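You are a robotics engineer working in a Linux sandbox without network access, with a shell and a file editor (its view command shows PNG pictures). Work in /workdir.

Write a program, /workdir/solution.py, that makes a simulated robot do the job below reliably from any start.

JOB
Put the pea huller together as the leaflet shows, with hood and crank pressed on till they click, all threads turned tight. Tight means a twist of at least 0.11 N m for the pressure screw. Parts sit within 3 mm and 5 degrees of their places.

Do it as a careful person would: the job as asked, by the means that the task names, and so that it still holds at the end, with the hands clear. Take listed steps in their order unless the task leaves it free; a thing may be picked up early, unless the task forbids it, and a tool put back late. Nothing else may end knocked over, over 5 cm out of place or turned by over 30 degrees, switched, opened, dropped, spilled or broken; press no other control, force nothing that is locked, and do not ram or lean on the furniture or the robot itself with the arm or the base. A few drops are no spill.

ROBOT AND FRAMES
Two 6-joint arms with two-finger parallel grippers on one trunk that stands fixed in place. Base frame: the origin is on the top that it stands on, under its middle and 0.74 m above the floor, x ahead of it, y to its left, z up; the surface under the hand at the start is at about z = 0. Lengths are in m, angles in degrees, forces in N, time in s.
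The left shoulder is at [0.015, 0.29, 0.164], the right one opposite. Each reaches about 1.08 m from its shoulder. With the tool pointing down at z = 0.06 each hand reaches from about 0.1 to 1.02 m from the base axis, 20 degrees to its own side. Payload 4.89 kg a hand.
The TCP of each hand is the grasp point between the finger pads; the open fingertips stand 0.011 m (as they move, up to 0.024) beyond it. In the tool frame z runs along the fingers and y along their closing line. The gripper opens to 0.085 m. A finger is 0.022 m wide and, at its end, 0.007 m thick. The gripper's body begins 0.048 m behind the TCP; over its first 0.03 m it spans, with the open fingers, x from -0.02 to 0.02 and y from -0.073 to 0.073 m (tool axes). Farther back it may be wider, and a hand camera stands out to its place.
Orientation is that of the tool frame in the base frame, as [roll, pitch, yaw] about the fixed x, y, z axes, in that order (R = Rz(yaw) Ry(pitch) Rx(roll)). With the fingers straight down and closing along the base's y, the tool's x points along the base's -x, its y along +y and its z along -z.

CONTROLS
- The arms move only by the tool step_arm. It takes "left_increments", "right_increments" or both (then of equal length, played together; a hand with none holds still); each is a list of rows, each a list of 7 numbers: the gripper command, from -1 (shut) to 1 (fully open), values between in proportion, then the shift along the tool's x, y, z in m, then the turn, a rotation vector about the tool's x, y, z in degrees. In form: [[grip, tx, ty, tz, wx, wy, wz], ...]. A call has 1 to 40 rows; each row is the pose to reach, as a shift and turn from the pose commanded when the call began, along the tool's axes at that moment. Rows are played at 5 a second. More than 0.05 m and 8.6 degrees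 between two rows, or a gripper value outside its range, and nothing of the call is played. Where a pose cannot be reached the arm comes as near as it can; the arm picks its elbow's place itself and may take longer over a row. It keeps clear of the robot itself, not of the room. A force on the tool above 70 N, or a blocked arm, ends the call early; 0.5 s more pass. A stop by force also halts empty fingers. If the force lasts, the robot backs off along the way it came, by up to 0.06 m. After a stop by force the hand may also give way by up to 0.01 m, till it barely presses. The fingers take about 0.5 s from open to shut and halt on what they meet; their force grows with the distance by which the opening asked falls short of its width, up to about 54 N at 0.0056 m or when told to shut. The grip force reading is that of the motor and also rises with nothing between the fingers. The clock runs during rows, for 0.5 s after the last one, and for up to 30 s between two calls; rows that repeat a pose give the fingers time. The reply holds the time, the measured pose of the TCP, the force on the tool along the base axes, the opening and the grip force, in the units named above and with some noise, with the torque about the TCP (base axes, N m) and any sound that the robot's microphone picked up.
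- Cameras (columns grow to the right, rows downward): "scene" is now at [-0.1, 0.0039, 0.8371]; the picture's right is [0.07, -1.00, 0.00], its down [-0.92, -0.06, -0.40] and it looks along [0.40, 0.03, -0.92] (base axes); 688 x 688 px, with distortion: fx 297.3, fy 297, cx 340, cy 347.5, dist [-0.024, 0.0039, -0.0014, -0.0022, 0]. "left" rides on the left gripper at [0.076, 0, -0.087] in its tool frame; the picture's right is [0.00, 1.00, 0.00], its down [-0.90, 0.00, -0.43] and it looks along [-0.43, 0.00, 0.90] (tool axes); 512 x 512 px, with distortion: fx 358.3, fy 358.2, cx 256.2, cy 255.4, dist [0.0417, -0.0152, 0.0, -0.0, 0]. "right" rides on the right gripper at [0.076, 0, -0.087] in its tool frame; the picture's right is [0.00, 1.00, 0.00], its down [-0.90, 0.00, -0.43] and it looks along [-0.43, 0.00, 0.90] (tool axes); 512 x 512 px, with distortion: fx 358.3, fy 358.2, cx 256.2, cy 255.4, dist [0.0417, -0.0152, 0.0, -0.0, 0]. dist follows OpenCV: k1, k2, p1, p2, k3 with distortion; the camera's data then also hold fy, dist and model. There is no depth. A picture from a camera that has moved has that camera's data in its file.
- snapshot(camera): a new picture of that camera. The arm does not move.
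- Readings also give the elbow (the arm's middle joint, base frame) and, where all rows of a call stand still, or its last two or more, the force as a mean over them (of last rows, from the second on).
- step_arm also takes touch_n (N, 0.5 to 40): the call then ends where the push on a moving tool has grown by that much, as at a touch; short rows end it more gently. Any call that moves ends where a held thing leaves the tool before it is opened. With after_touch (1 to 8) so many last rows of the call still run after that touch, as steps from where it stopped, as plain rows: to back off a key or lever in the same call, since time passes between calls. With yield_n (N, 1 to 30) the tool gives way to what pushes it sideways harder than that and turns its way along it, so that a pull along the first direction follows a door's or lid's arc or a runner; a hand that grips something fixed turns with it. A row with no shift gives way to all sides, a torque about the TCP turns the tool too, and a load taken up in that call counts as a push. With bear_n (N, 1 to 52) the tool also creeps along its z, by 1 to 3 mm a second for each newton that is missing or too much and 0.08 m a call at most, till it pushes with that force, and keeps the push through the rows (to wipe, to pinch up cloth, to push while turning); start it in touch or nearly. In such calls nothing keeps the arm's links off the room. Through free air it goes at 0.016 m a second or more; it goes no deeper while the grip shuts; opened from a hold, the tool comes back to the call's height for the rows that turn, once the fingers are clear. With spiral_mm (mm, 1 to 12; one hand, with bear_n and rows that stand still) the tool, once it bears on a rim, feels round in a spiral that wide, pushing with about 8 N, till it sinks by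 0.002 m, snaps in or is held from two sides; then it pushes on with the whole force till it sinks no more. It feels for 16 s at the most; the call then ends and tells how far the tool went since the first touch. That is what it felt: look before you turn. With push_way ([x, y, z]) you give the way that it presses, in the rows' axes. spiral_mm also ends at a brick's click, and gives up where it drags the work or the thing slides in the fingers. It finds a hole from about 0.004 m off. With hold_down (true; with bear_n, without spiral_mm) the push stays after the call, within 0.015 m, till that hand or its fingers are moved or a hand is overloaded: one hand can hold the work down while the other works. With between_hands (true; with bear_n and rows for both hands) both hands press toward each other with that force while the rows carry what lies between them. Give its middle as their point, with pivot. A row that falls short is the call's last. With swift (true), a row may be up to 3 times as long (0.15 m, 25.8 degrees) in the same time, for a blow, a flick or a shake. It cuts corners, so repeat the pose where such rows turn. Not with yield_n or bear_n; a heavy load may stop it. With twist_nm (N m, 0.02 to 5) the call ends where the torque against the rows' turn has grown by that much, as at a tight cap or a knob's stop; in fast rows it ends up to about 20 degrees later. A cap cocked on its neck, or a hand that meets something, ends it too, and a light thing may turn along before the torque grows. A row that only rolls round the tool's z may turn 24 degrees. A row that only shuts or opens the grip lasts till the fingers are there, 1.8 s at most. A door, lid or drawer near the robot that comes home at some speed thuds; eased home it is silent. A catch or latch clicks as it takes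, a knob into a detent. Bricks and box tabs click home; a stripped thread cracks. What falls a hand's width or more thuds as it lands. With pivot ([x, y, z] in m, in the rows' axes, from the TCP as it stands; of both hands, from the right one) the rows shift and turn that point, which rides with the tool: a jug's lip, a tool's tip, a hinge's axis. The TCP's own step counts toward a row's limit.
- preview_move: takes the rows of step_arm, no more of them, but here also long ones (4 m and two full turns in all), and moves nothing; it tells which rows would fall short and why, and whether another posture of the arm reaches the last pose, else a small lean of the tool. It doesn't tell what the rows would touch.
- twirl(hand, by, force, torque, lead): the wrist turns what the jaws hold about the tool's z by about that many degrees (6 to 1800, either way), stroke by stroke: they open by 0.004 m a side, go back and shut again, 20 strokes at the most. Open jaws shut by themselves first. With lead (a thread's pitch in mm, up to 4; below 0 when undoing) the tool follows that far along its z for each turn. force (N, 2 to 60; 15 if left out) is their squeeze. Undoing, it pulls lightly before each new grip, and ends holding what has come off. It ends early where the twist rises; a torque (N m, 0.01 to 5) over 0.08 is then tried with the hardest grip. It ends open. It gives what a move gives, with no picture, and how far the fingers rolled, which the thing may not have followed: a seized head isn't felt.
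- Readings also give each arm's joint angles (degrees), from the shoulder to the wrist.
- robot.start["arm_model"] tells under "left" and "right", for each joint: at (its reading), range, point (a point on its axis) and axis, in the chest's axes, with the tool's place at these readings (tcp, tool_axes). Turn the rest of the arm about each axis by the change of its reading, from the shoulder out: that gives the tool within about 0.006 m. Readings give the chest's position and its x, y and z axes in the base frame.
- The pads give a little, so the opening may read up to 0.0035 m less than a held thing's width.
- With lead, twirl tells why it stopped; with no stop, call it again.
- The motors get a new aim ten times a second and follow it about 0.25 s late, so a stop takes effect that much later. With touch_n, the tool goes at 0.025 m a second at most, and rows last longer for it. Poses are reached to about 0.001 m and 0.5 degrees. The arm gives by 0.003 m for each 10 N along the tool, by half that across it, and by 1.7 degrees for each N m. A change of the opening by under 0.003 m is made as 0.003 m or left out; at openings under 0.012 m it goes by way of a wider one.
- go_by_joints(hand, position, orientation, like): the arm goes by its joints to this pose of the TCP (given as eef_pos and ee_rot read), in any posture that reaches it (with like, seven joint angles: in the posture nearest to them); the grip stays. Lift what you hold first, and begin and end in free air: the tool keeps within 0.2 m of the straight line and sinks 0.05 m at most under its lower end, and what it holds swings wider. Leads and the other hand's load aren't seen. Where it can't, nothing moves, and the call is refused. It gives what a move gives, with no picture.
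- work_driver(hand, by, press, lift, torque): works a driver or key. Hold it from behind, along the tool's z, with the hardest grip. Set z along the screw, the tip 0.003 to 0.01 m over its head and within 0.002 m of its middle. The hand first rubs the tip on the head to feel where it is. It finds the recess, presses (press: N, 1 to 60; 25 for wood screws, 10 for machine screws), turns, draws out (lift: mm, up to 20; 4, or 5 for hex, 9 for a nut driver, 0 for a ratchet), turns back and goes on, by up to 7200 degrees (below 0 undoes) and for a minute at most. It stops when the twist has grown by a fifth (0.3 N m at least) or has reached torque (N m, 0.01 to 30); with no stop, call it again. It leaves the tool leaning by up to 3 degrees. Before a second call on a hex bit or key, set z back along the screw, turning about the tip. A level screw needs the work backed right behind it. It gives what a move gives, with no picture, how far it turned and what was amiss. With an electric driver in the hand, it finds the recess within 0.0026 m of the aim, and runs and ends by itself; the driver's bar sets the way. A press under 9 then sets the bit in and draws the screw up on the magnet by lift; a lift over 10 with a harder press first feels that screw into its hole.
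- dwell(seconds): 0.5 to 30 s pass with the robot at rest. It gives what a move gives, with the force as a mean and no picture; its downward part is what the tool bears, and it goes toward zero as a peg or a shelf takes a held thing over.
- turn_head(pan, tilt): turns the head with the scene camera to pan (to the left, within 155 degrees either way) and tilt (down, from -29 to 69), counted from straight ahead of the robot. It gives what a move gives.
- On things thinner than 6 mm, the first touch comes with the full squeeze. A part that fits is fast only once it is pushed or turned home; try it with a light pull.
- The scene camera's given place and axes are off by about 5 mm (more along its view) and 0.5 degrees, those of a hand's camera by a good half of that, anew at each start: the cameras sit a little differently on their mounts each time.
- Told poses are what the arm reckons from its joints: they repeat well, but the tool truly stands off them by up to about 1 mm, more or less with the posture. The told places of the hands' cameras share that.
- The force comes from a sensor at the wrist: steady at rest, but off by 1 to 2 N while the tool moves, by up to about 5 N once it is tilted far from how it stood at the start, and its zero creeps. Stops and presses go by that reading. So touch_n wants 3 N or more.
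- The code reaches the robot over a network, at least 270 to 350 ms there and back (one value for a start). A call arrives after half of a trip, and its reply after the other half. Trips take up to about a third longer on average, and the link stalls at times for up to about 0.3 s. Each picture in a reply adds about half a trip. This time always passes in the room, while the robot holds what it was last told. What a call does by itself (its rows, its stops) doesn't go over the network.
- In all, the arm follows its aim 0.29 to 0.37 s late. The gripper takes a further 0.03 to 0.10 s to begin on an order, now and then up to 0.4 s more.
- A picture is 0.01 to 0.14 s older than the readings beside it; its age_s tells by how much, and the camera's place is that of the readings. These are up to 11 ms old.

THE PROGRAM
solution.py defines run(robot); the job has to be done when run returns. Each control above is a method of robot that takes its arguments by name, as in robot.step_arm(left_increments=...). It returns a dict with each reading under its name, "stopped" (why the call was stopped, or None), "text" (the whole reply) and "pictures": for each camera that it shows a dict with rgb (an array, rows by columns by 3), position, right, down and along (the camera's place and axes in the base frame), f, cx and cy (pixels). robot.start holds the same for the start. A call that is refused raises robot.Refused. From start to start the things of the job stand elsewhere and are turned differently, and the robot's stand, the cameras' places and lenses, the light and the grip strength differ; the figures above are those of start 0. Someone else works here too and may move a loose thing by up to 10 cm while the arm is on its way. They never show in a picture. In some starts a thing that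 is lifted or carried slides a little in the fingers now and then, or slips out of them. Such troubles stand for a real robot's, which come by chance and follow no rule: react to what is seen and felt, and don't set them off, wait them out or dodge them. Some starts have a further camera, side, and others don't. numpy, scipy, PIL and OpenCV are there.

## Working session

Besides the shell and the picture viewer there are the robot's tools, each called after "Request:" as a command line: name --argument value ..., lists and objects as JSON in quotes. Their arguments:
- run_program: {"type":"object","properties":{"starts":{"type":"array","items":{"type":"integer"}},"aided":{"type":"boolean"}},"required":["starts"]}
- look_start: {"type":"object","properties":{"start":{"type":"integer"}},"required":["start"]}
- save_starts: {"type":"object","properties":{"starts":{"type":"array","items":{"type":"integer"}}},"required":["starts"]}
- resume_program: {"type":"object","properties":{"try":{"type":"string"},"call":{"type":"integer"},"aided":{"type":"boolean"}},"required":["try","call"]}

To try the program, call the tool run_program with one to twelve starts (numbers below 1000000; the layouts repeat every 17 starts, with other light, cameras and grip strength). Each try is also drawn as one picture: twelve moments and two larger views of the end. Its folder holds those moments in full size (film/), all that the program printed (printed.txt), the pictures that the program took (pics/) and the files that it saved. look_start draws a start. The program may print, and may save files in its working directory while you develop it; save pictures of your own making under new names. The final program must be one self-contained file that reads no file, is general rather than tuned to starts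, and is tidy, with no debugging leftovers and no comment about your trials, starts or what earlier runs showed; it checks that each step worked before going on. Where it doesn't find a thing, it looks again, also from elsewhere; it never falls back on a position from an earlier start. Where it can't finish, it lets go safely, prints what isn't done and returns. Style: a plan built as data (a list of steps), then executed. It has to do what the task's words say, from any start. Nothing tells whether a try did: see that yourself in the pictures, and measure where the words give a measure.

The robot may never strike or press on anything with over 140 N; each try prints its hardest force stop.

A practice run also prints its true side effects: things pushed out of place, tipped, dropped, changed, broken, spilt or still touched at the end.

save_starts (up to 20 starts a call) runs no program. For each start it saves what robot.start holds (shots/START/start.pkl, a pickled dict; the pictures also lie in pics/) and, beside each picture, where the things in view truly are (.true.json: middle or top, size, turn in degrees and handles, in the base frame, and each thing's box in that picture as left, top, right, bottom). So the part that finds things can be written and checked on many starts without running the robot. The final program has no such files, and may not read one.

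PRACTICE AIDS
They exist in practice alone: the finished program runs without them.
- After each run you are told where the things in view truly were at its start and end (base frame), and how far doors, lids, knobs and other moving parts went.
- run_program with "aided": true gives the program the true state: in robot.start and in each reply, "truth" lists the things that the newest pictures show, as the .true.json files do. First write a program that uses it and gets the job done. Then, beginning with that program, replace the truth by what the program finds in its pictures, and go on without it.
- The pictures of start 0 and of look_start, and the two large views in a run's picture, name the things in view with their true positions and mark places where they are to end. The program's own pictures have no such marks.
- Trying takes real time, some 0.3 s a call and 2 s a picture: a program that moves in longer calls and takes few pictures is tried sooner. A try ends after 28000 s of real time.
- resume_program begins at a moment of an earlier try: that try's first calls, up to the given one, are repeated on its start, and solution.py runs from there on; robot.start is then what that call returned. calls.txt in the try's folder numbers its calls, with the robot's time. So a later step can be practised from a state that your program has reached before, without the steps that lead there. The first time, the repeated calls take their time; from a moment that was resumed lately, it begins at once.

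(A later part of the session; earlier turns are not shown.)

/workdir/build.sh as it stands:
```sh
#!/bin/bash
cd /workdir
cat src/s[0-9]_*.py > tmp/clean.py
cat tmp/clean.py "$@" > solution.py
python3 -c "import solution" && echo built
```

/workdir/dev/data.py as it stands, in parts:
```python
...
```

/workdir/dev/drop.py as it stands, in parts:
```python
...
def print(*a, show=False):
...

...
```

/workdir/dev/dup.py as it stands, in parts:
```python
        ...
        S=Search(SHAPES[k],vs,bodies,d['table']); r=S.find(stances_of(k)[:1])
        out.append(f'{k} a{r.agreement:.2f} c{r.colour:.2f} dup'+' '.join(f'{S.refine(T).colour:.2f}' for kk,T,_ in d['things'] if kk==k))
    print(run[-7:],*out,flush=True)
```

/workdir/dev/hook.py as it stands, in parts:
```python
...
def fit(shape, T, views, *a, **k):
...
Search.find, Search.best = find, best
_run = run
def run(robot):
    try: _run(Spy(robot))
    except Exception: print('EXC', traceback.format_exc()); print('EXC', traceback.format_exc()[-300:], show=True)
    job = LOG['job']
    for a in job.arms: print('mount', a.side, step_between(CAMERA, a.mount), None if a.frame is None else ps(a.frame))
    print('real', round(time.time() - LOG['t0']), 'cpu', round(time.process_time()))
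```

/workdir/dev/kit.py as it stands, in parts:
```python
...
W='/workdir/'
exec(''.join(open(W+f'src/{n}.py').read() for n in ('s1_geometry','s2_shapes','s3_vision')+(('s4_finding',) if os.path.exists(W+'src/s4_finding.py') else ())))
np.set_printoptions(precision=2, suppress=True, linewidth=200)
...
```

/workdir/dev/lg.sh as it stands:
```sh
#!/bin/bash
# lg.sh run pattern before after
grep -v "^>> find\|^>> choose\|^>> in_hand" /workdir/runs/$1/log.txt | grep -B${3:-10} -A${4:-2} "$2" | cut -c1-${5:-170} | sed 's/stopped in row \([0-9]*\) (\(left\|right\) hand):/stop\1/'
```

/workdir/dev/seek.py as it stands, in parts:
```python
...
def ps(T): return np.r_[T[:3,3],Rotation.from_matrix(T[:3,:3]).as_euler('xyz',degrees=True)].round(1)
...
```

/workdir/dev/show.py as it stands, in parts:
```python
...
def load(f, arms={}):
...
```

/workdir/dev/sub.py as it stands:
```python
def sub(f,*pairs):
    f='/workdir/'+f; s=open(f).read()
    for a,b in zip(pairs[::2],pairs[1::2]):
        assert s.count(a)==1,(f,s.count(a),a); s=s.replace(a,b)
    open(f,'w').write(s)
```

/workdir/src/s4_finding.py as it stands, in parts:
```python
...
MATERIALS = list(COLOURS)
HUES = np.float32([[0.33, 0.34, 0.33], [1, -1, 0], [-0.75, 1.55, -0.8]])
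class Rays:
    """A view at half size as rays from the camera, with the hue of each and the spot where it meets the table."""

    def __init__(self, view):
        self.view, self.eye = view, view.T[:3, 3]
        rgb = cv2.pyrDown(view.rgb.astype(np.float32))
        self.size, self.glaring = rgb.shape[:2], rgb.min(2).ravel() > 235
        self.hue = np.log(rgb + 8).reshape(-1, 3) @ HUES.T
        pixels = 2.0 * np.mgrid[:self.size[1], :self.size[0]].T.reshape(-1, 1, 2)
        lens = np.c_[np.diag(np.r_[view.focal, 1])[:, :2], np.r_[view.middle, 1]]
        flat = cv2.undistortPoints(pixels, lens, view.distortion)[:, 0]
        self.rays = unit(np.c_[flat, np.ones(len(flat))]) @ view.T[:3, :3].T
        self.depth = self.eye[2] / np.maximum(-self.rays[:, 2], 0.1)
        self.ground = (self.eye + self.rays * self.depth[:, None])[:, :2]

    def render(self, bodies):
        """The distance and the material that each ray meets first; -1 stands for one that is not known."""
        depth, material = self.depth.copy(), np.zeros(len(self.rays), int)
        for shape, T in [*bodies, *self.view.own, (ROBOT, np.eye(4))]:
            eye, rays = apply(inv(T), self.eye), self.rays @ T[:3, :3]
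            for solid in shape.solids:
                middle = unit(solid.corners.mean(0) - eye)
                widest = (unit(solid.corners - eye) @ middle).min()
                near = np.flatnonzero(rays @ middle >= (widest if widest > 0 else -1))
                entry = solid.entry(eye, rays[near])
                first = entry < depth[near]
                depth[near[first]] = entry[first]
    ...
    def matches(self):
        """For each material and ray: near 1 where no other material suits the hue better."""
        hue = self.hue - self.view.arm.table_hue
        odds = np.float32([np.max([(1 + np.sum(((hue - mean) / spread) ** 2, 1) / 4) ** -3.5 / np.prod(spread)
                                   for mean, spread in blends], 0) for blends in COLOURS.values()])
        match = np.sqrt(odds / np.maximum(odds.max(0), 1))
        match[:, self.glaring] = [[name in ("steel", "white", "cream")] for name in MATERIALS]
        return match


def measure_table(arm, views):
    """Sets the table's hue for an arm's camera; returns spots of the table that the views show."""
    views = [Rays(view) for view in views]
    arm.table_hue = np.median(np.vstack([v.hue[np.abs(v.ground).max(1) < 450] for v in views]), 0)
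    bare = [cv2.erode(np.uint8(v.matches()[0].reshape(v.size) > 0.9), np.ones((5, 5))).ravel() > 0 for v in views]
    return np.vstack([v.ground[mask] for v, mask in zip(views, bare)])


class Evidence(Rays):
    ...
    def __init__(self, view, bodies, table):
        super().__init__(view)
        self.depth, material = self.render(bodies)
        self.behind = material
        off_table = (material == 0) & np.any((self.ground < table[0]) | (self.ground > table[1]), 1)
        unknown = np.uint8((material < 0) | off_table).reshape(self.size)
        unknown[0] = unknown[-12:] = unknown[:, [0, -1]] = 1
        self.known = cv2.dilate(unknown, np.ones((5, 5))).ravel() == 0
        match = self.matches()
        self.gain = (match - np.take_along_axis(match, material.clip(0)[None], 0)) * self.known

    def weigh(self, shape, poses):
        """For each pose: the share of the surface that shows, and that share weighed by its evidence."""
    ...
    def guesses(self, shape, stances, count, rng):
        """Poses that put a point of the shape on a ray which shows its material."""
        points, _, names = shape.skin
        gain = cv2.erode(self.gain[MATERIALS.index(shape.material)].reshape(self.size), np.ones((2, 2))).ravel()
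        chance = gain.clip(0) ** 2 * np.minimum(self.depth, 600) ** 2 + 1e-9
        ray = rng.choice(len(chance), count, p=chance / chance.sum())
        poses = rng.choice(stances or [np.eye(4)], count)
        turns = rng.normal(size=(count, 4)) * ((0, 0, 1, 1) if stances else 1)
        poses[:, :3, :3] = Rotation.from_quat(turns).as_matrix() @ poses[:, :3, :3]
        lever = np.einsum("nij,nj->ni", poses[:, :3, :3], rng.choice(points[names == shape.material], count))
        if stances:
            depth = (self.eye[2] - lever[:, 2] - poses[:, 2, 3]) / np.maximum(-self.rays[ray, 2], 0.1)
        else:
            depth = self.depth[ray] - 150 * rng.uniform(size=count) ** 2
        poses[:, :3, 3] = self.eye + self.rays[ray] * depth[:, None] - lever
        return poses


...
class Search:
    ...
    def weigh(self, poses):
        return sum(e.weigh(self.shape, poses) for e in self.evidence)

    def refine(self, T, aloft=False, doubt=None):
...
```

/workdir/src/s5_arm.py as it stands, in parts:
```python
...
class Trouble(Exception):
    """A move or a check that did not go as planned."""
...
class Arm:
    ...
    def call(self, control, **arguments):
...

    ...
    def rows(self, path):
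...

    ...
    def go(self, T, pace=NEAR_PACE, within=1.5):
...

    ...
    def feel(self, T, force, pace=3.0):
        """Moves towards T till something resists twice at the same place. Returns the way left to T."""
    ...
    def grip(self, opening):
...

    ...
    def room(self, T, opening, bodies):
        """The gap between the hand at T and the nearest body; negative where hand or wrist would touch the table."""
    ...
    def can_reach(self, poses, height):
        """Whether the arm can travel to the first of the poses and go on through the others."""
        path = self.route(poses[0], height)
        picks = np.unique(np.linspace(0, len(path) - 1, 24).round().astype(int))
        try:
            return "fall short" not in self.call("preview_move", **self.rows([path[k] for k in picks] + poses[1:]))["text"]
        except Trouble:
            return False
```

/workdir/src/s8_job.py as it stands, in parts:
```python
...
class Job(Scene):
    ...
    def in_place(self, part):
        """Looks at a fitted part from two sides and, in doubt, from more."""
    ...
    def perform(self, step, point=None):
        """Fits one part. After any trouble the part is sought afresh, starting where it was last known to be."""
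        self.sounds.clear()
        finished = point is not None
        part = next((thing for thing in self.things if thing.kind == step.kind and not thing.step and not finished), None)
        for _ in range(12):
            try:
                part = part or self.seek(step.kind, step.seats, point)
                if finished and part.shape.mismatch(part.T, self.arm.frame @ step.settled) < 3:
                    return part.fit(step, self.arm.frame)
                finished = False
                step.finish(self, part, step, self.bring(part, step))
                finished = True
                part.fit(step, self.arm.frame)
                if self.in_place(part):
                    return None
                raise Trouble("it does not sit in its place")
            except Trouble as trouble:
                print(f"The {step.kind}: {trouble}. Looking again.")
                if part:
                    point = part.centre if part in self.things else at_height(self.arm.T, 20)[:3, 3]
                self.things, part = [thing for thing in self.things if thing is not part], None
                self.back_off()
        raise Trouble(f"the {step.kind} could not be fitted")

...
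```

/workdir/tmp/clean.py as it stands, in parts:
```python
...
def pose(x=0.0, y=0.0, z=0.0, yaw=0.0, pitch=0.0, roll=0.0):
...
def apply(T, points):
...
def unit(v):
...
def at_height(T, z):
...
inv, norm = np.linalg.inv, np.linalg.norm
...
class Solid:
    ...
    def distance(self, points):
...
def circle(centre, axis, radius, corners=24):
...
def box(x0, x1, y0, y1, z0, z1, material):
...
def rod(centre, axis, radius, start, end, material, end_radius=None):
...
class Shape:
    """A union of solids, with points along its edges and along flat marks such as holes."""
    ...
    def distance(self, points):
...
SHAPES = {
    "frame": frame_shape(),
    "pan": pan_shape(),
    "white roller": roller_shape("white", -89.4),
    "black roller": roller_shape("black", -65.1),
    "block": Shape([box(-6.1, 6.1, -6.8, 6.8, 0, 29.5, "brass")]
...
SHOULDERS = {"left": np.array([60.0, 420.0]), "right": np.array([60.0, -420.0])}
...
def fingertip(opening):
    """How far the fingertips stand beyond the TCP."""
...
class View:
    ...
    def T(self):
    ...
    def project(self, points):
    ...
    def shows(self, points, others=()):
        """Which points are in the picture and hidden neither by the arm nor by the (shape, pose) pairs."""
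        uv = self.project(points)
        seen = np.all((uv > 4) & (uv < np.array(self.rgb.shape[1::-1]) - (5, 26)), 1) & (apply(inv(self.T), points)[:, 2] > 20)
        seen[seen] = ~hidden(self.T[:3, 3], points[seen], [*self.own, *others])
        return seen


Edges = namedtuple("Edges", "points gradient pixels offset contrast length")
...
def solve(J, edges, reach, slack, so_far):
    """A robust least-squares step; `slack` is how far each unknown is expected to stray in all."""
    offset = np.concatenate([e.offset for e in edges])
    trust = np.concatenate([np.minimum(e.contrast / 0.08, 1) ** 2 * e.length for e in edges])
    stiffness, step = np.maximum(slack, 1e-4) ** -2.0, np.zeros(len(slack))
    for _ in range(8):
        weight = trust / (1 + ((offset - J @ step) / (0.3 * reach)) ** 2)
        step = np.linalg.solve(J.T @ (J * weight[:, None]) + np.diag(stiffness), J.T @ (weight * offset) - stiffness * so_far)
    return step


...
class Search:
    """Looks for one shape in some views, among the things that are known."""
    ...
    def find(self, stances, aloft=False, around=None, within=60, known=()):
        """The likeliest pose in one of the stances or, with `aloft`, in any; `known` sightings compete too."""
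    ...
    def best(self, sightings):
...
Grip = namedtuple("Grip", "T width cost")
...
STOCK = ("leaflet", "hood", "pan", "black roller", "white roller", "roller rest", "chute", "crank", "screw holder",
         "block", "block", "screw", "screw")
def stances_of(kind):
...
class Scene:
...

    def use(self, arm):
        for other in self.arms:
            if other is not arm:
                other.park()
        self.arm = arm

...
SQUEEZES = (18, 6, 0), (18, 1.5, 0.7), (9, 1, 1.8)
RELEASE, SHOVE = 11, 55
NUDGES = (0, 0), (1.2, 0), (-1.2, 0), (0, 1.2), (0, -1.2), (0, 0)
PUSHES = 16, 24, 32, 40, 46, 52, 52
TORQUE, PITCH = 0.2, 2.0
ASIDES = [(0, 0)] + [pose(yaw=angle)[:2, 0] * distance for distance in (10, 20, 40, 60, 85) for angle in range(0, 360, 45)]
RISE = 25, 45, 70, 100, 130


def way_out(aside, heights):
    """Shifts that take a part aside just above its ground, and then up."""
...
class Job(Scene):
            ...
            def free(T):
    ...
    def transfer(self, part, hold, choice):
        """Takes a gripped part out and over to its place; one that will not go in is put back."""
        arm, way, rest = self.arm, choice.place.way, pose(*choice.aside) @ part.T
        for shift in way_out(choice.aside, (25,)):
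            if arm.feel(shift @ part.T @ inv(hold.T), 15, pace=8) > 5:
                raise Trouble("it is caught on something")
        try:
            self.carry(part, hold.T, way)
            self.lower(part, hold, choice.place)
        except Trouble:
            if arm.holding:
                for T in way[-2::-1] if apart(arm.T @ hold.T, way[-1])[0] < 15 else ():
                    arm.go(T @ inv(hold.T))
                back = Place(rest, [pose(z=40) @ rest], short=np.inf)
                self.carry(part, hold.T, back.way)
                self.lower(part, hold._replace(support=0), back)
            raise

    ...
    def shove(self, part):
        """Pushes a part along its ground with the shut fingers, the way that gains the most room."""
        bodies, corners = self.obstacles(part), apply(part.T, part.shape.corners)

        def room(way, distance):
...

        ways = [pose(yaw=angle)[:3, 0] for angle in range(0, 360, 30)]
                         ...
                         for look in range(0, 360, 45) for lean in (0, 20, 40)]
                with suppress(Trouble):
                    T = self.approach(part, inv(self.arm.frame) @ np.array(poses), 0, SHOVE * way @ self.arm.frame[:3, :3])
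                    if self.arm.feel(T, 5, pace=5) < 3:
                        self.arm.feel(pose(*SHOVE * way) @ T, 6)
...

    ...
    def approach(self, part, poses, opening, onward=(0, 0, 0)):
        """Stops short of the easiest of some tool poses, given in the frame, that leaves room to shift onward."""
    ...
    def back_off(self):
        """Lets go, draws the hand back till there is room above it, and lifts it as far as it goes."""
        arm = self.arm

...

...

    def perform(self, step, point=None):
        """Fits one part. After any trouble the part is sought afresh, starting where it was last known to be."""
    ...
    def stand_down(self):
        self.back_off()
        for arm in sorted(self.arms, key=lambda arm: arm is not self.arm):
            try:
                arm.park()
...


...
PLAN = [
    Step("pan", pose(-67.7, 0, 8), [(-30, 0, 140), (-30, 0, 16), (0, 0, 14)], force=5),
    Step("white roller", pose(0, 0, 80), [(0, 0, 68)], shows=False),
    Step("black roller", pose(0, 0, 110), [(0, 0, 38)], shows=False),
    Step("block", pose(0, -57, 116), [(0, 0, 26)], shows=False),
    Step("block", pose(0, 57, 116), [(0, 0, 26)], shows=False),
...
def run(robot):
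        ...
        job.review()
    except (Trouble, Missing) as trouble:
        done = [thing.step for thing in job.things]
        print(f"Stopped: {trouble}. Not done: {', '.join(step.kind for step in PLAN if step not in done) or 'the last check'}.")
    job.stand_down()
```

```bash
cd /workdir/dev; cat seek.py | head -60
```

```text
# offline benchmark of seek situations: groups of consecutive seek views
from data import *
import time, itertools, warnings; warnings.simplefilter('ignore')
exec(open(W+'src/s6_parts.py').read())
KN={k.replace(' ',''):k for k in SHAPES}
def groups(run):
    """(kind, files) for each call of sight, from the log"""
    out=[]; cur=[]
    for l in open(f'{W}runs/{run}/log.txt'):
        if l.startswith('  VIEW'):
            n=l.split()[1]; cur=cur+[n] if '_seek_' in n else []
        elif l.startswith('  BEST') and cur: out.append((KN[cur[0].split('_')[-1]],cur,l.strip())); cur=[]
    return out
def setup(run,names,kind):
    vs=[load(f'{W}runs/{run}/{n}.pkl') for n in names]; d=vs[-1].d
    return vs,[(SHAPES[k],T) for k,T,_ in d['things']],d['table']
def ps(T): return np.r_[T[:3,3],Rotation.from_matrix(T[:3,:3]).as_euler('xyz',degrees=True)].round(1)
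def edgesdraw(sh,v,T,scale=2.6,size=(520,400),gain=1.0,dots=True,others=()):
    e=find_edges(sh,T,v,v.tone,2,others); img=draw(v,[],scale,gain=gain)
    uv=v.project(e.points)
    for p,o,c in zip((uv+.5)*scale-.5,e.offset,e.contrast) if dots else (): cv2.circle(img,(int(p[0]*8),int(p[1]*8)),7,(0,200,0) if abs(o)<1.2 and c>0.04 else (0,0,255),-1,cv2.LINE_AA,3)
    c=v.project(apply(T,sh.centre)[None])[0].clip(0,511)*scale
    return np.ascontiguousarray(cv2.getRectSubPix(img,size,(float(int(c[0]))+.5,float(int(c[1]))+.5))[::-1,::-1])
```

```bash
cd /workdir/dev; cat data.py; cat > mem.py <<'EOF'
import sys,resource,glob,time
from seek import *
def rss(): return resource.getrusage(resource.RUSAGE_SELF).ru_maxrss//1024
print('base',rss())
run=sys.argv[1]
fs=sorted(glob.glob(f'{W}runs/{run}/v*_survey.pkl')+glob.glob(f'{W}runs/{run}/v*_measure_frame.pkl'))
vs=[load(f) for f in fs]; d=vs[-1].d; print(len(vs),'views',rss())
bodies=[(SHAPES[k],T) for k,T,_ in d['things']]
for kind in STOCK:
    t0=time.time(); S=Search(SHAPES[kind],vs,bodies,d['table']); a=rss(); t1=time.time(); r=S.find(stances_of(kind)[:1]); bodies.append((SHAPES[kind],r.T))
    print(kind,ps(r.T),f'a{r.agreement:.2f} c{r.colour:.2f}',a,rss(),f'{t1-t0:.1f} {time.time()-t1:.1f}s'); 
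    if kind=='leaflet': print({k:(v.dtype.name,v.nbytes//1000) for k,v in vars(S.evidence[0]).items() if hasattr(v,'nbytes')})
    del S
EOF
export OMP_NUM_THREADS=1 OPENBLAS_NUM_THREADS=1; python3 mem.py 028_start54
```

```text
from show import *
NAMES = {'pea pan': 'pan', 'white drive roller': 'white roller', 'black rubber roller': 'black roller', 'bearing block': 'block', 'feed chute': 'chute',
         'huller hood': 'hood', 'pressure screw': 'screw', 'huller crank': 'crank', 'huller leaflet': 'leaflet', 'roller rest': 'roller rest', 'screw holder': 'screw holder'}
def views(run, pat='v*'):
    fs=sorted(glob.glob(f'{W}runs/{run}/v*.pkl')); mounts={}
    for f in fs[::-1]:
        d=pickle.load(open(f,'rb')); mounts.setdefault(d['side'],d['mount'])
        if len(mounts)==2: break
    vs=[load(f) for f in sorted(glob.glob(f'{W}runs/{run}/{pat}.pkl'))]
    for v in vs: v.arm.mount=mounts[v.d['side']]; v.run=run
    return vs
RUNS=[os.path.basename(r) for r in sorted(glob.glob(W+'runs/013*')+glob.glob(W+'runs/017*')+glob.glob(W+'runs/021*'))]
base 86
22 views 113Traceback (most recent call last):
  File "/workdir/dev/mem.py", line 10, in <module>
    t0=time.time(); S=Search(SHAPES[kind],vs,bodies,d['table']); a=rss(); t1=time.time(); r=S.find(stances_of(kind)[:1]); bodies.append((SHAPES[kind],r.T))
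                      ~~~~~~^^^^^^^^^^^^^^^^^^^^^^^^^^^^^^^^^^^
  File "<string>", line 616, in __init__
  File "<string>", line 563, in __init__
  File "<string>", line 536, in matches
TypeError: unsupported operand type(s) for -: 'float' and 'NoneType'
```

```bash
cd /workdir/dev; sed -i "s/^bodies=/for v in vs: v.arm.table_hue=[w.d['hue'] for w in vs if w.d['side']==v.d['side']][-1]\nbodies=/" mem.py; export OMP_NUM_THREADS=1 OPENBLAS_NUM_THREADS=1; python3 mem.py 028_start54; head -20 show.py
```

```text
base 87
22 views 113
leaflet [529.1   6.4   0.    0.    0.   -6. ] a0.67 c0.83 294 438 1.1 5.0s
{'eye': ('float64', 0), 'glaring': ('bool', 65), 'hue': ('float32', 786), 'rays': ('float64', 1572), 'depth': ('float64', 524), 'ground': ('float64', 1048), 'behind': ('int64', 524), 'known': ('bool', 65), 'gain': ('float32', 2359)}
hood [434.8 349.5   0.    0.    0.  127.7] a0.66 c0.79 438 438 1.1 4.8s
pan [ 122.6  154.5    0.    -0.     0.  -103.1] a0.75 c0.67 438 438 1.1 6.3s
black roller [ 357.2 -235.1   23.1   -0.    -0.    -5.5] a0.68 c0.64 438 438 1.1 3.4s
white roller [ 293.2 -228.4   23.1    0.    -0.    -5.1] a0.70 c0.78 438 438 1.2 3.7s
roller rest [ 324.9 -232.9    0.    -0.     0.    -5.8] a0.71 c0.81 438 438 1.1 6.5s
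chute [277.8 231.2  -0.    0.   -0.   85.4] a0.73 c0.65 438 438 1.1 6.2s
crank [ 122.9 -125.1   10.1    0.     0.    -8.5] a0.58 c0.62 438 438 1.2 4.9s
screw holder [ 318.4 -366.9    0.    -0.     0.    -0.7] a0.72 c0.72 438 445 1.3 6.1s
block [115.7 -79.    0.   -0.    0.   71.2] a0.72 c0.66 445 445 1.3 4.5s
block [ 219.9 -260.8    0.     0.    -0.    70.3] a0.68 c0.76 445 445 1.2 6.4s
screw [ 461.3 -178.6    0.     0.    -0.  -154.5] a0.54 c0.79 445 445 1.3 5.7s
screw [ 346.7 -431.6    0.     0.     0.   154.1] a0.64 c0.63 445 445 1.5 7.3s
from kit import *
import argparse
def load(f, arms={}):
    d=pickle.load(open(f,'rb')); a=FakeArm(d['opening'],d['side']); a.T=d['hand']; a.mount=d['mount']; a.table_hue=d['hue']
    pic=dict(d['pic']); pic['rgb']=cv2.imdecode(d['png'],1)
    v=View(pic,a); v.d=d; v.name=os.path.basename(f)[:-4]; v.file=f; v.truth=d['truth']; return v
if __name__=='__main__':
    a=argparse.ArgumentParser(); a.add_argument('files',nargs='+'); a.add_argument('-c',type=int,default=4); a.add_argument('-s',type=float,default=0.9); a.add_argument('-g',type=float,default=1.2); a.add_argument('-n',action='store_true'); a=a.parse_args()
    ims=[]
    for f in a.files:
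        v=load(f); ims.append(draw(v,[] if a.n else [(SHAPES[k],T) for k,T,_ in v.d['things']],a.s,gain=a.g,flip=True,text=f.split('/')[-2][:14]+' '+v.name))
    sheet(ims,cols=min(a.c,len(ims)))
```

```bash
cd /workdir/dev; python3 - <<'EOF'
from sub import sub
sub('src/s4_finding.py',
'''    """A view at half size as rays from the camera, with the hue of each and the spot where it meets the table."""

    def __init__(self, view):
        self.view, self.eye = view, view.T[:3, 3]
        rgb = cv2.pyrDown(view.rgb.astype(np.float32))
        self.size, self.glaring = rgb.shape[:2], rgb.min(2).ravel() > 235
        self.hue = np.log(rgb + 8).reshape(-1, 3) @ HUES.T
        pixels = 2.0 * np.mgrid[:self.size[1], :self.size[0]].T.reshape(-1, 1, 2)
        lens = np.c_[np.diag(np.r_[view.focal, 1])[:, :2], np.r_[view.middle, 1]]
        flat = cv2.undistortPoints(pixels, lens, view.distortion)[:, 0]
        self.rays = unit(np.c_[flat, np.ones(len(flat))]) @ view.T[:3, :3].T
        self.depth = self.eye[2] / np.maximum(-self.rays[:, 2], 0.1)
        self.ground = (self.eye + self.rays * self.depth[:, None])[:, :2]

    def render(self, bodies):
        """The distance and the material that each ray meets first; -1 stands for one that is not known."""
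        depth, material = self.depth.copy(), np.zeros(len(self.rays), int)
''','''    """A view at half size as rays from the camera."""

    def __init__(self, view):
        self.view, self.eye, self.size = view, view.T[:3, 3], cv2.pyrDown(view.rgb).shape[:2]
        pixels = 2.0 * np.mgrid[:self.size[1], :self.size[0]].T.reshape(-1, 1, 2)
        lens = np.c_[np.diag(np.r_[view.focal, 1])[:, :2], np.r_[view.middle, 1]]
        flat = cv2.undistortPoints(pixels, lens, view.distortion)[:, 0]
        self.rays = np.float32(unit(np.c_[flat, np.ones(len(flat))]) @ view.T[:3, :3].T)

    def rgb(self):
        return cv2.pyrDown(np.float32(self.view.rgb)).reshape(-1, 3)

    def hue(self):
        return np.log(self.rgb() + 8) @ HUES.T

    def depth_at(self, z, index=slice(None)):
        return (self.eye[2] - z) / np.maximum(-self.rays[index, 2], 0.1)

    def ground(self):
        """Where each ray meets the plane of the table."""
        return self.eye[:2] + self.rays[:, :2] * self.depth_at(0)[:, None]

    def render(self, bodies):
        """The distance and the material that each ray meets first; -1 stands for one that is not known."""
        depth, material = np.float32(self.depth_at(0)), np.zeros(len(self.rays), np.int8)
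''',
"hue = self.hue - self.view.arm.table_hue","hue = self.hue() - self.view.arm.table_hue",
'''        match[:, self.glaring] = [[''','''        match[:, self.rgb().min(1) > 235] = [[''',
"v.hue[np.abs(v.ground).max(1) < 450]","v.hue()[np.abs(v.ground()).max(1) < 450]",
"v.ground[mask]","v.ground()[mask]",
'''        self.depth, material = self.render(bodies)
        self.behind = material
        off_table = (material == 0) & np.any((self.ground < table[0]) | (self.ground > table[1]), 1)
        unknown = np.uint8((material < 0) | off_table).reshape(self.size)
''','''        self.depth, self.behind = self.render(bodies)
        ground, match = self.ground(), self.matches()
        off_table = (self.behind == 0) & np.any((ground < table[0]) | (ground > table[1]), 1)
        unknown = np.uint8((self.behind < 0) | off_table).reshape(self.size)
''',
'''        match = self.matches()
        self.gain = (match - np.take_along_axis(match, material.clip(0)[None], 0)) * self.known
''','''        self.gain = np.float16((match - np.take_along_axis(match, self.behind.clip(0)[None], 0)) * self.known)
''',
'''        gain = cv2.erode(self.gain[MATERIALS.index(shape.material)].reshape(self.size), np.ones((2, 2))).ravel()
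        chance = gain.clip(0) ** 2 *''','''        gain = np.float64(self.gain[MATERIALS.index(shape.material)]).reshape(self.size)
        chance = cv2.erode(gain, np.ones((2, 2))).ravel().clip(0) ** 2 *''',
"depth = (self.eye[2] - lever[:, 2] - poses[:, 2, 3]) / np.maximum(-self.rays[ray, 2], 0.1)","depth = self.depth_at(lever[:, 2] + poses[:, 2, 3], ray)",
'''        return sum(e.weigh(self.shape, poses) for e in self.evidence)
''','''        batches = np.array_split(poses, len(poses) // 100 + 1)
        return np.hstack([sum(e.weigh(self.shape, batch) for e in self.evidence) for batch in batches])
''')
EOF
cd ..; ./build.sh dev/hook.py; cd dev; export OMP_NUM_THREADS=1 OPENBLAS_NUM_THREADS=1; python3 mem.py 028_start54; python3 -c "import numpy, scipy, cv2; print(numpy.__version__, scipy.__version__, cv2.__version__)"
```

```text
built
base 87
22 views 113
leaflet [529.1   6.4   0.    0.    0.   -6. ] a0.66 c0.83 181 182 1.8 7.4s
{'eye': ('float64', 0), 'rays': ('float32', 786), 'depth': ('float32', 262), 'behind': ('int8', 65), 'known': ('bool', 65), 'gain': ('float16', 1179)}
hood [434.8 349.5   0.    0.    0.  127.7] a0.66 c0.79 182 187 1.8 7.5s
pan [ 122.6  154.5    0.    -0.    -0.  -103.1] a0.75 c0.67 189 189 1.7 9.1s
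black roller [ 357.2 -235.1   23.1   -0.    -0.    -5.5] a0.68 c0.64 189 189 1.6 4.5s
white roller [ 293.2 -228.4   23.1   -0.    -0.    -5.1] a0.70 c0.78 189 189 1.6 5.4s
roller rest [ 324.9 -232.9    0.    -0.     0.    -5.8] a0.70 c0.81 189 189 1.7 9.3s
chute [277.8 231.2  -0.    0.   -0.   85.4] a0.73 c0.65 191 191 1.6 8.1s
crank [ 122.8 -125.1   10.1    0.     0.    -8.4] a0.57 c0.62 191 191 1.6 5.8s
screw holder [ 318.4 -366.9    0.    -0.     0.    -0.7] a0.72 c0.72 191 191 1.6 7.2s
block [ 115.7  -79.     0.     0.    -0.  -108.8] a0.72 c0.63 191 191 1.7 5.5s
block [ 219.9 -260.8    0.     0.    -0.    70.1] a0.69 c0.76 191 191 1.7 8.3s
screw [ 461.4 -178.7    0.     0.    -0.  -155.1] a0.54 c0.80 191 191 1.8 6.6s
screw [ 346.7 -431.5    0.     0.     0.   166. ] a0.66 c0.64 191 191 1.8 6.4s
2.3.5 1.16.1 4.12.0
```

View /workdir/runs/028_start46/film.png

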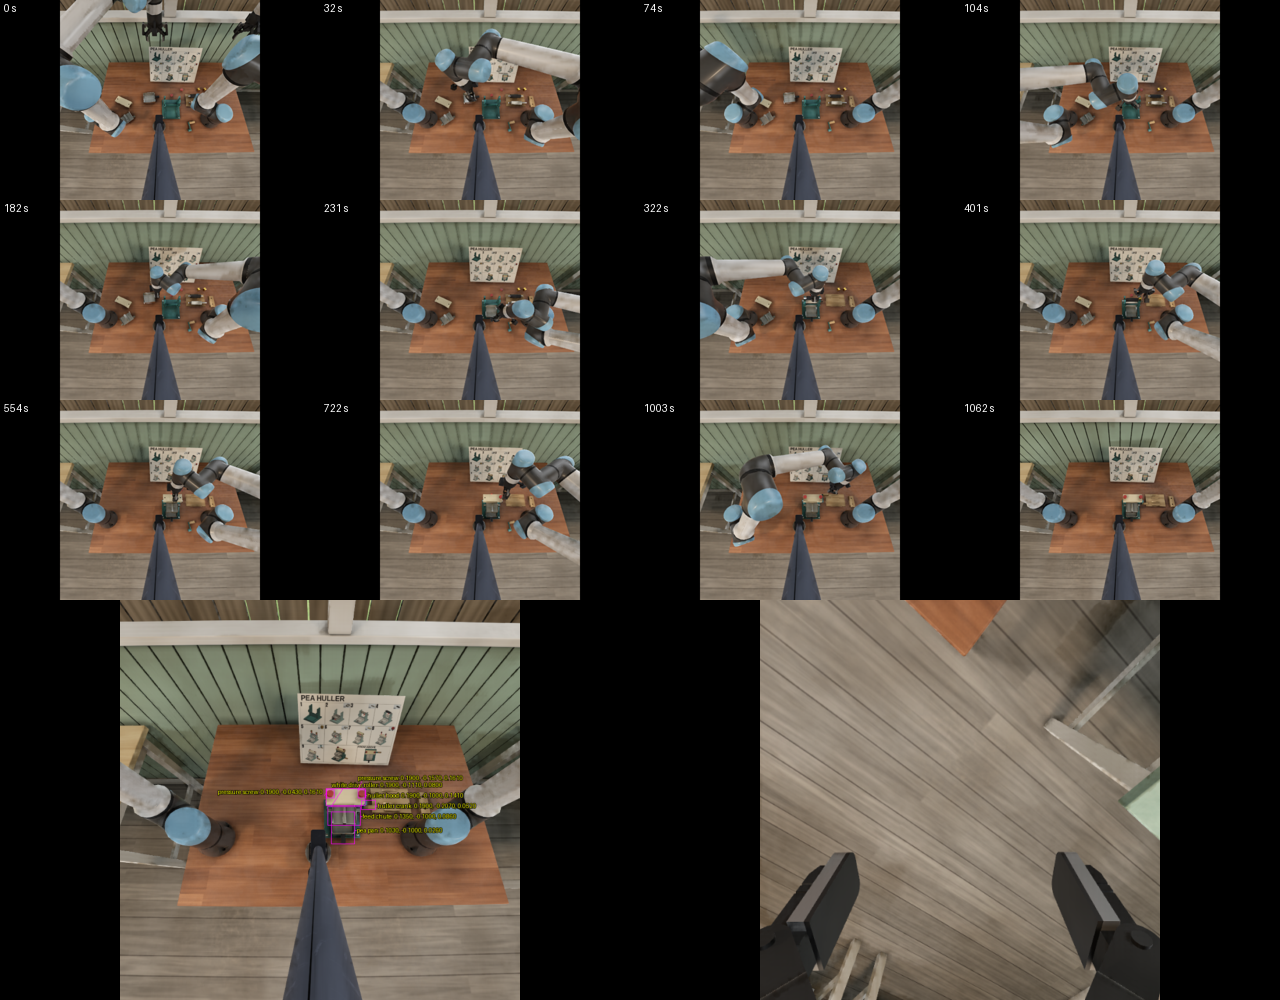

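```bash
cd /workdir; for s in 44 45 46 47 48 49 50 51 52 53 55; do echo "$s: $(grep -o 'heard: [a-z, ]*' runs/028_start$s/log.txt | sed 's/heard: //' | tr '\n' '|') $(grep -c 'rose to the torque' runs/028_start$s/log.txt)"; done; grep -h "torque" runs/028_start46/log.txt | cut -c1-330; dev/lg.sh 028_start46 "The crank" 14 0 200;  dev/lg.sh 028_start55 "The chute" 10 0 200; dev/lg.sh 028_start55 "The pan: it does" 10 0 200
```

```text
44: snap|snap stopped in row | 2
45: snap|snap| 2
46: snap|snap| 2
47: snap|snap| 2
48: snap|snap| 2
49: snap|snap| 2
50: snap|snap| 2
51: snap|snap| 2
52: snap|snap| 2
53: snap|snap| 2
55: snap|snap| 2
[317] 683s r n0 {'by': 1440, 'force': 15, 'torque': 0.2, 'lead': 2.0} [ 189.9 -156.9  185.7] [179.9   0.4  70.5] F[ 0.6 -0.2  0. ] w38.0/0 fingers rolled: 1040.0 strokes: 7
[318] 705s r n0 {'by': 1440, 'force': 15, 'torque': 0.2, 'lead': 2.0} [ 190.  -156.6  185.4] [179.9  -0.1 -93.6] F[0.1 0.2 0.1] w38.0/0 fingers rolled: 28.0 strokes: 2 stopped: the twist at the wrist rose to the torque asked for
[360] 857s l n0 {'by': 1440, 'force': 15, 'torque': 0.2, 'lead': 2.0} [190.3 -42.6 186.1] [179.5  -0.4 -24.6] F[ 0.4  0.4 -0.2] w38.4/0 fingers rolled: 1060.0 strokes: 7
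[361] 878s l n0 {'by': 1440, 'force': 15, 'torque': 0.2, 'lead': 2.0} [190.4 -42.7 186.1] [-179.7    0.3  135.5] F[-0.1  0.4 -0.9] w38.4/0 fingers rolled: 8.0 strokes: 2 stopped: the twist at the wrist rose to the torque asked for
>> sits_screw real 1191 cpu 129
  fit screw [190.2 -42.4 146.5   1.   -0.2   0.2] moved [ 0.8  0.5 -0.5  1.  -0.2  0.2] mis 0.9 agree 0.90
[371] preview every row is in reach
[372] preview every row is in reach
  CHOICE left w 20 cost 0.0 spread 18 tilts [0. 0.] aside [0 0] to [ 189.5 -170.8   80.    -0.     0.     0.1]
>> pick_crank real 1192 cpu 129
[373] 898s l n20  [  32.4 -268.7  177. ] [179.9   0.  101.3] F[-0.9 -0.2  0. ] w85.1/0
[374] 900s l n3  [  32.4 -269.1  138.3] [179.9   0.  101.3] F[-0.7  1.  -0.2] w85.1/0
  VIEW v076_pick_crank
  fit crank [ -30.5 -231.2   10.1   -0.    -0.    11.2] moved [ 0.5 -0.2 -0.   0.   0.  -0.2] mis 0.5 agree 0.96
  BEST crank [ -30.5 -231.2   10.1   -0.    -0.    11.2] a0.96 e168 c0.90 s0.25 d-0.08 | next [ -23.  -217.3   10.1    0.    -0.    -2.8] a0.48 e64 c0.34 s0.09 d0.00
[376] 903s l n6  [  33.3 -269.1   72.7] [179.9   0.  101.3] F[-0.6  0.  -0.1] w48.5/0
  VIEW v077_pick_crank
  fit crank [ -29.2 -231.8   10.1   -0.    -0.    12.3] moved [ 1.2 -0.9 -0.  -0.  -0.   1.1] mis 2.5 agree 0.25
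The crank: it does not lie where it was seen. Looking again.
  fit block [289.3  57.7 116.1   0.    3.   -1.1] moved [-0.4  0.3  0.1  0.   3.  -0.9] mis 1.3 agree 0.92
[355] preview every row is in reach
[356] preview every row is in reach
  CHOICE right w 12 cost 0.0 spread 18 tilts [0. 0.] aside [0 0] to [255.5   0.5  67.5   0.    0.   -0.2]
>> pick_chute real 1152 cpu 197
[357] 778s r n20  [ 35.9 269.9 167.9] [-179.9   -0.3 -107.8] F[0.  0.1 0.3] w85.3/0
[358] 779s r n1  [ 35.8 270.2 157.9] [ 180.     0.  -108.3] F[-0.1  0.1  0.3] w85.3/0
  VIEW v084_pick_chute
  fit chute [ 47.4 295.8   0.    0.   -0.   72.1] moved [ 4.2 -2.8 -0.   0.  -0.   0.2] mis 5.2 agree 0.48
  BEST chute [ 36.5 299.3  -0.   -0.    0.   72.2] a0.85 e258 c0.66 s0.21 d0.00 | next [  23.8  260.1   -0.    -0.    -0.  -107.7] a0.68 e178 c0.48 s0.16 d0.00
The chute: it may lie another way round. Looking again.
  CHOICE right w 17.2 cost 0.0 spread 18 tilts [0. 0.] aside [0 0] to [221.8   0.6   8.    0.    0.   -0.2]
>> pick_pan real 881 cpu 172
[175] 411s r n3  [194.  155.8 195.2] [-179.5   -0.3 -119.6] F[ 0.3  0.3 -0.4] w28.9/0
[176] 414s r n6  [194.2 154.8 150.6] [ 179.9   -0.1 -120. ] F[0.3 0.2 0. ] w85.3/0
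  VIEW v047_pick_pan
  fit pan [229.9 216.6   0.    0.   -0.   59.6] moved [ 0.7 -0.3  0.   0.  -0.  -0.4] mis 0.9 agree 0.79
  BEST pan [230.  216.5   0.    0.   -0.   59.6] a0.82 e292 c0.87 s0.22 d0.00 | next [ 230.   216.6   -0.    -0.     0.  -120.3] a0.73 e251 c0.76 s0.19 d0.00
[178] 418s r n6  [193.2 155.7  84.9] [ 179.9   -0.2 -120.5] F[0.1 0.  0.2] w45.2/0
  VIEW v048_pick_pan
  fit pan [229.5 216.3   0.    0.   -0.   58.3] moved [-0.5  0.2  0.  -0.  -0.  -1.3] mis 2.1 agree 0.13
The pan: it does not lie where it was seen. Looking again.
```

```bash
cd /workdir; awk 'length>120 {print FILENAME":"FNR": "length}' src/*.py | wc -l; awk 'length>120 {print FILENAME":"FNR": "$0}' src/*.py; python3 -m pyflakes tmp/clean.py 2>&1 | head; grep -n "#" tmp/clean.py | grep -v "# ----"
```

```text
17
src/s2_shapes.py:15:         solids += [box(-23.8, 23.8, s * 51, s * 63, 7.5, 74.2, "teal"), rod((-34, s * 57, 0), 2, 10.5, 66, 85.8, "teal"),
src/s2_shapes.py:72:     "screw holder": Shape([box(-50, 50, -20, 20, 0, 17, "wood")], [(circle((s * 27.5, 0, 17), 2, 4.5, 16), UP) for s in BOTH]),
src/s3_vision.py:41:         seen = np.all((uv > 4) & (uv < np.array(self.rgb.shape[1::-1]) - (5, 26)), 1) & (apply(inv(self.T), points)[:, 2] > 20)
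src/s3_vision.py:70:     return Edges(points, gradient, uv, steps[best[1]] + 0.25 * fraction.clip(-1, 1), peaks[best], np.minimum(length, 3) / 3)
src/s3_vision.py:86:         step = np.linalg.solve(J.T @ (J * weight[:, None]) + np.diag(stiffness), J.T @ (weight * offset) - stiffness * so_far)
src/s4_finding.py:191:             poses.append((pose(*apply(T, bulk)[:2], 0, heading + yaw) @ pose(*-apply(stance, bulk)[:2]) @ stance, False))
src/s5_arm.py:196:             return "fall short" not in self.call("preview_move", **self.rows([path[k] for k in picks] + poses[1:]))["text"]
src/s6_parts.py:13:     return [Grip(pose(*point) @ axis @ pose(pitch=angle) @ pose(yaw=yaw) @ pose(x, 0, z - fingertip(width)), width, cost + extra)
src/s6_parts.py:14:             for angle in range(0, 360, 15) for yaw in (0, 180) for x, z, extra in ((0, depth, 0), (7, 3.5, 4), (-7, 3.5, 4))]
src/s7_scene.py:14: FRAME_VIEWS = (-150, 0, 300), (-90, 20, 360), (-45, 10, 280), (0, -10, 490), (0, 0, 320), (45, 10, 280), (90, 20, 360), (150, 0, 300)
src/s7_scene.py:60:         return [view for arm in sorted(self.arms, key=lambda arm: arm is not self.arm) for view in self.tour(arm, places)]
src/s7_scene.py:103:         for arm, look, (lean, price), extra in product(self.arms, range(0, 360, 45), ((15, 0), (-10, 0.7)), (0, 60, 120)):
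src/s8_job.py:15: ASIDES = [(0, 0)] + [pose(yaw=angle)[:2, 0] * distance for distance in (10, 20, 40, 60, 85) for angle in range(0, 360, 45)]
src/s8_job.py:90:             return next((aside for aside in ASIDES if all(free(shift @ starts[s]) for shift in way_out(aside, RISE))), None)
src/s8_job.py:246:                     T = self.approach(part, inv(self.arm.frame) @ np.array(poses), 0, SHOVE * way @ self.arm.frame[:3, :3])
src/s8_job.py:348:         part = next((thing for thing in self.things if thing.kind == step.kind and not thing.step and not finished), None)
src/s8_job.py:425:         print(f"Stopped: {trouble}. Not done: {', '.join(step.kind for step in PLAN if step not in done) or 'the last check'}.")
python3.13: No module named pyflakes
319:BERTH = Shape([rod((*xy, 0), 2, 92, 0, 230, "other") for xy in SHOULDERS.values()], spacing=8)  # For carried parts.
487:# Mean and spread of each material against the table: brightness, redness and yellowness, as logarithms.
701:FREE_PACE, NEAR_PACE = 40, 14  # Per row, in the open and near things.
898:MAKESHIFT = 3  # Grips that cost this much are too rough to fit a part with; they only bring it to the table.
978:# Places of the hand (x, y to its own side, z), with the bearing and the lean of its camera.
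982:# Bearing, lean and distance.
1137:# How much wider than a part the fingers open, the least room round the hand, and the price of making do with that.
```

```bash
cd /workdir/dev; cp -r ../src ../tmp/src_028; python3 - <<'EOF'
from sub import sub
sub('src/s2_shapes.py',
'''        solids += [box(-23.8, 23.8, s * 51, s * 63, 7.5, 74.2, "teal"), rod((-34, s * 57, 0), 2, 10.5, 66, 85.8, "teal"),
''','''        solids += [box(-23.8, 23.8, s * 51, s * 63, 7.5, 74.2, "teal"),
                   rod((-34, s * 57, 0), 2, 10.5, 66, 85.8, "teal"),
''',
'''    "screw holder": Shape([box(-50, 50, -20, 20, 0, 17, "wood")], [(circle(''','''    "screw holder": Shape([box(-50, 50, -20, 20, 0, 17, "wood")],
                          [(circle(''',
'''BERTH = Shape([rod((*xy, 0), 2, 92, 0, 230, "other") for xy in SHOULDERS.values()], spacing=8)  # For carried parts.
''','''# Carried parts keep this wider berth from the arms' bases.
BERTH = Shape([rod((*xy, 0), 2, 92, 0, 230, "other") for xy in SHOULDERS.values()], spacing=8)
''')
sub('src/s3_vision.py',
'''        uv = self.project(points)
        seen = np.all((uv > 4) & (uv < np.array(self.rgb.shape[1::-1]) - (5, 26)), 1) & (apply(inv(self.T), points)[:, 2] > 20)
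''','''        uv, ahead = self.project(points), apply(inv(self.T), points)[:, 2] > 20
        seen = np.all((uv > 4) & (uv < np.array(self.rgb.shape[1::-1]) - (5, 26)), 1) & ahead
''',
'''    return Edges(points, gradient, uv, steps[best[1]] + 0.25 * fraction.clip(-1, 1), peaks[best], np.minimum(length, 3) / 3)
''','''    offset = steps[best[1]] + 0.25 * fraction.clip(-1, 1)
    return Edges(points, gradient, uv, offset, peaks[best], np.minimum(length, 3) / 3)
''',
'''        weight = trust / (1 + ((offset - J @ step) / (0.3 * reach)) ** 2)
        step = np.linalg.solve(J.T @ (J * weight[:, None]) + np.diag(stiffness), J.T @ (weight * offset) - stiffness * so_far)
''','''        weighted = J.T * trust / (1 + ((offset - J @ step) / (0.3 * reach)) ** 2)
        step = np.linalg.solve(weighted @ J + np.diag(stiffness), weighted @ offset - stiffness * so_far)
''')
sub('src/s4_finding.py',
'''            poses.append((pose(*apply(T, bulk)[:2], 0, heading + yaw) @ pose(*-apply(stance, bulk)[:2]) @ stance, False))
''','''            centred = pose(*-apply(stance, bulk)[:2]) @ stance
            poses.append((pose(*apply(T, bulk)[:2], 0, heading + yaw) @ centred, False))
''',"len(poses) // 100 + 1","len(poses) // 300 + 1")
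sub('src/s5_arm.py',
'''        picks = np.unique(np.linspace(0, len(path) - 1, 24).round().astype(int))
        try:
            return "fall short" not in self.call("preview_move", **self.rows([path[k] for k in picks] + poses[1:]))["text"]
''','''        path = [path[k] for k in np.unique(np.linspace(0, len(path) - 1, 24).round().astype(int))] + poses[1:]
        try:
            return "fall short" not in self.call("preview_move", **self.rows(path))["text"]
''')
sub('src/s6_parts.py',
'''    return [Grip(pose(*point) @ axis @ pose(pitch=angle) @ pose(yaw=yaw) @ pose(x, 0, z - fingertip(width)), width, cost + extra)
            for angle in range(0, 360, 15) for yaw in (0, 180) for x, z, extra in ((0, depth, 0), (7, 3.5, 4), (-7, 3.5, 4))]
''','''    sides = [pose(*point) @ axis @ pose(pitch=angle) @ pose(yaw=yaw) for angle in range(0, 360, 15) for yaw in (0, 180)]
    return [Grip(side @ pose(x, 0, z - fingertip(width)), width, cost + extra)
            for side in sides for x, z, extra in ((0, depth, 0), (7, 3.5, 4), (-7, 3.5, 4))]
''')
sub('src/s7_scene.py',
'''# Bearing, lean and distance.
FRAME_VIEWS = (-150, 0, 300), (-90, 20, 360), (-45, 10, 280), (0, -10, 490), (0, 0, 320), (45, 10, 280), (90, 20, 360), (150, 0, 300)
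''','''# The camera's bearing, lean and distance for measuring the frame.
FRAME_VIEWS = ((-150, 0, 300), (-90, 20, 360), (-45, 10, 280), (0, -10, 490),
               (0, 0, 320), (45, 10, 280), (90, 20, 360), (150, 0, 300))
''',
'''    def use(self, arm):
''','''    def in_turn(self):
        """Both arms, the one that is at work first."""
        return sorted(self.arms, key=lambda arm: arm is not self.arm)

    def use(self, arm):
        """Makes way for an arm by parking the other one."""
''',
"for arm in sorted(self.arms, key=lambda arm: arm is not self.arm) for view","for arm in self.in_turn() for view",
'''        for arm, look, (lean, price), extra in product(self.arms, range(0, 360, 45), ((15, 0), (-10, 0.7)), (0, 60, 120)):
''','''        leans = (15, 0), (-10, 0.7)
        for arm, look, (lean, price), extra in product(self.arms, range(0, 360, 45), leans, (0, 60, 120)):
''')
sub('src/s8_job.py',
'''RELEASE, SHOVE = 11, 55
NUDGES = (0, 0), (1.2, 0), (-1.2, 0), (0, 1.2), (0, -1.2), (0, 0)
PUSHES = 16, 24, 32, 40, 46, 52, 52
TORQUE, PITCH = 0.2, 2.0
ASIDES = [(0, 0)] + [pose(yaw=angle)[:2, 0] * distance for distance in (10, 20, 40, 60, 85) for angle in range(0, 360, 45)]
RISE = 25, 45, 70, 100, 130
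''','''RELEASE = 11  # How much wider than a part the fingers open to let it go.
SHOVE = 55  # How far a part is pushed out of a tight spot.
NUDGES = (0, 0), (1.2, 0), (-1.2, 0), (0, 1.2), (0, -1.2), (0, 0)  # Sideways tries for a part that sticks.
PUSHES = 16, 24, 32, 40, 46, 52, 52  # In N, for a part that has to click.
TORQUE, PITCH = 0.2, 2.0  # Of the pressure screws, in N m and mm.
ASIDES = [(0, 0)] + [pose(yaw=angle)[:2, 0] * far for far in (10, 20, 40, 60, 85) for angle in range(0, 360, 45)]
RISE = 25, 45, 70, 100, 130  # The heights at which a way up is checked for room.
''',
'''            return next((aside for aside in ASIDES if all(free(shift @ starts[s]) for shift in way_out(aside, RISE))), None)
''','''            clear = (aside for aside in ASIDES if all(free(shift @ starts[s]) for shift in way_out(aside, RISE)))
            return next(clear, None)
''',
'''                with suppress(Trouble):
                    T = self.approach(part, inv(self.arm.frame) @ np.array(poses), 0, SHOVE * way @ self.arm.frame[:3, :3])
''','''                to_frame = inv(self.arm.frame)
                with suppress(Trouble):
                    T = self.approach(part, to_frame @ np.array(poses), 0, to_frame[:3, :3] @ way * SHOVE)
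''',
'''        """Lets go, draws the hand back till there is room above it, and lifts it as far as it goes."""
''','''        """Sets down what is held, lets go, draws the hand back till there is room above it, and lifts it."""
''',
'''        with suppress(Trouble):
            arm.grip(min(''','''        if arm.holding:
            with suppress(Trouble):
                arm.feel(at_height(arm.aim, 10), 5, pace=8)
        with suppress(Trouble):
            arm.grip(min(''',
'''        part = next((thing for thing in self.things if thing.kind == step.kind and not thing.step and not finished), None)
''','''        loose = [thing for thing in self.things if thing.kind == step.kind and not thing.step]
        part = loose[0] if loose and not finished else None
''',
"        for arm in sorted(self.arms, key=lambda arm: arm is not self.arm):\n","        for arm in self.in_turn():\n",
'''    except (Trouble, Missing) as trouble:
        done = [thing.step for thing in job.things]
        print(f"Stopped: {trouble}. Not done: {', '.join(step.kind for step in PLAN if step not in done) or 'the last check'}.")
''','''    except Exception as trouble:
        left = [step.kind for step in PLAN if not any(thing.step is step for thing in job.things)]
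        print(f"Stopped: {trouble}. Not done: {', '.join(left) or 'the last check'}.")
''')
sub('dev/hook.py', "_run = run\n", "_run = run\n_perform = Job.perform\ndef perform(self, *a):\n    try: return _perform(self, *a)\n    except Exception: print('EXC', traceback.format_exc()); raise\nJob.perform = perform\n")
EOF
cd ..; ./build.sh dev/hook.py; awk 'length>120' tmp/clean.py; cd dev; export OMP_NUM_THREADS=1 OPENBLAS_NUM_THREADS=1; python3 mem.py 028_start54 | head -8
```

```text
built
base 86
22 views 113
leaflet [529.1   6.4   0.    0.    0.   -6. ] a0.66 c0.83 181 183 1.5 7.1s
{'eye': ('float64', 0), 'rays': ('float32', 786), 'depth': ('float32', 262), 'behind': ('int8', 65), 'known': ('bool', 65), 'gain': ('float16', 1179)}
hood [434.8 349.5   0.    0.    0.  127.7] a0.66 c0.79 183 183 1.5 7.2s
pan [ 122.6  154.5    0.    -0.    -0.  -103.1] a0.75 c0.67 185 185 1.5 8.9s
black roller [ 357.2 -235.1   23.1   -0.    -0.    -5.5] a0.68 c0.64 185 188 1.6 4.7s
white roller [ 293.2 -228.4   23.1   -0.    -0.    -5.1] a0.70 c0.78 188 188 1.8 5.1s
```

```bash
cd /workdir/dev; python3 - <<'EOF'
from sub import sub
sub('src/s8_job.py',
'''        """Fits one part. After any trouble the part is sought afresh, starting where it was last known to be."""
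''','''        """Fits one part and checks it; with a `point`, a part that was fitted there before and is in doubt.

        After any trouble the part is sought afresh, starting where it was last known to be.
        """
''',
"        for _ in range(12):\n","        for _ in range(ATTEMPTS):\n",
'''                    return part.fit(step, self.arm.frame)
''','''                    part.fit(step, self.arm.frame)
                    return
''',
'''                if self.in_place(part):
                    return None
                raise Trouble("it does not sit in its place")
''','''                if not self.in_place(part):
                    raise Trouble("it does not sit in its place")
                return
''',
'''RISE = 25, 45, 70, 100, 130  # The heights at which a way up is checked for room.
''','''RISE = 25, 45, 70, 100, 130  # The heights at which a way up is checked for room.
ATTEMPTS = 12  # For each step of the plan.
''')
EOF
cd ..; ./build.sh dev/hook.py
```

```text
built
```

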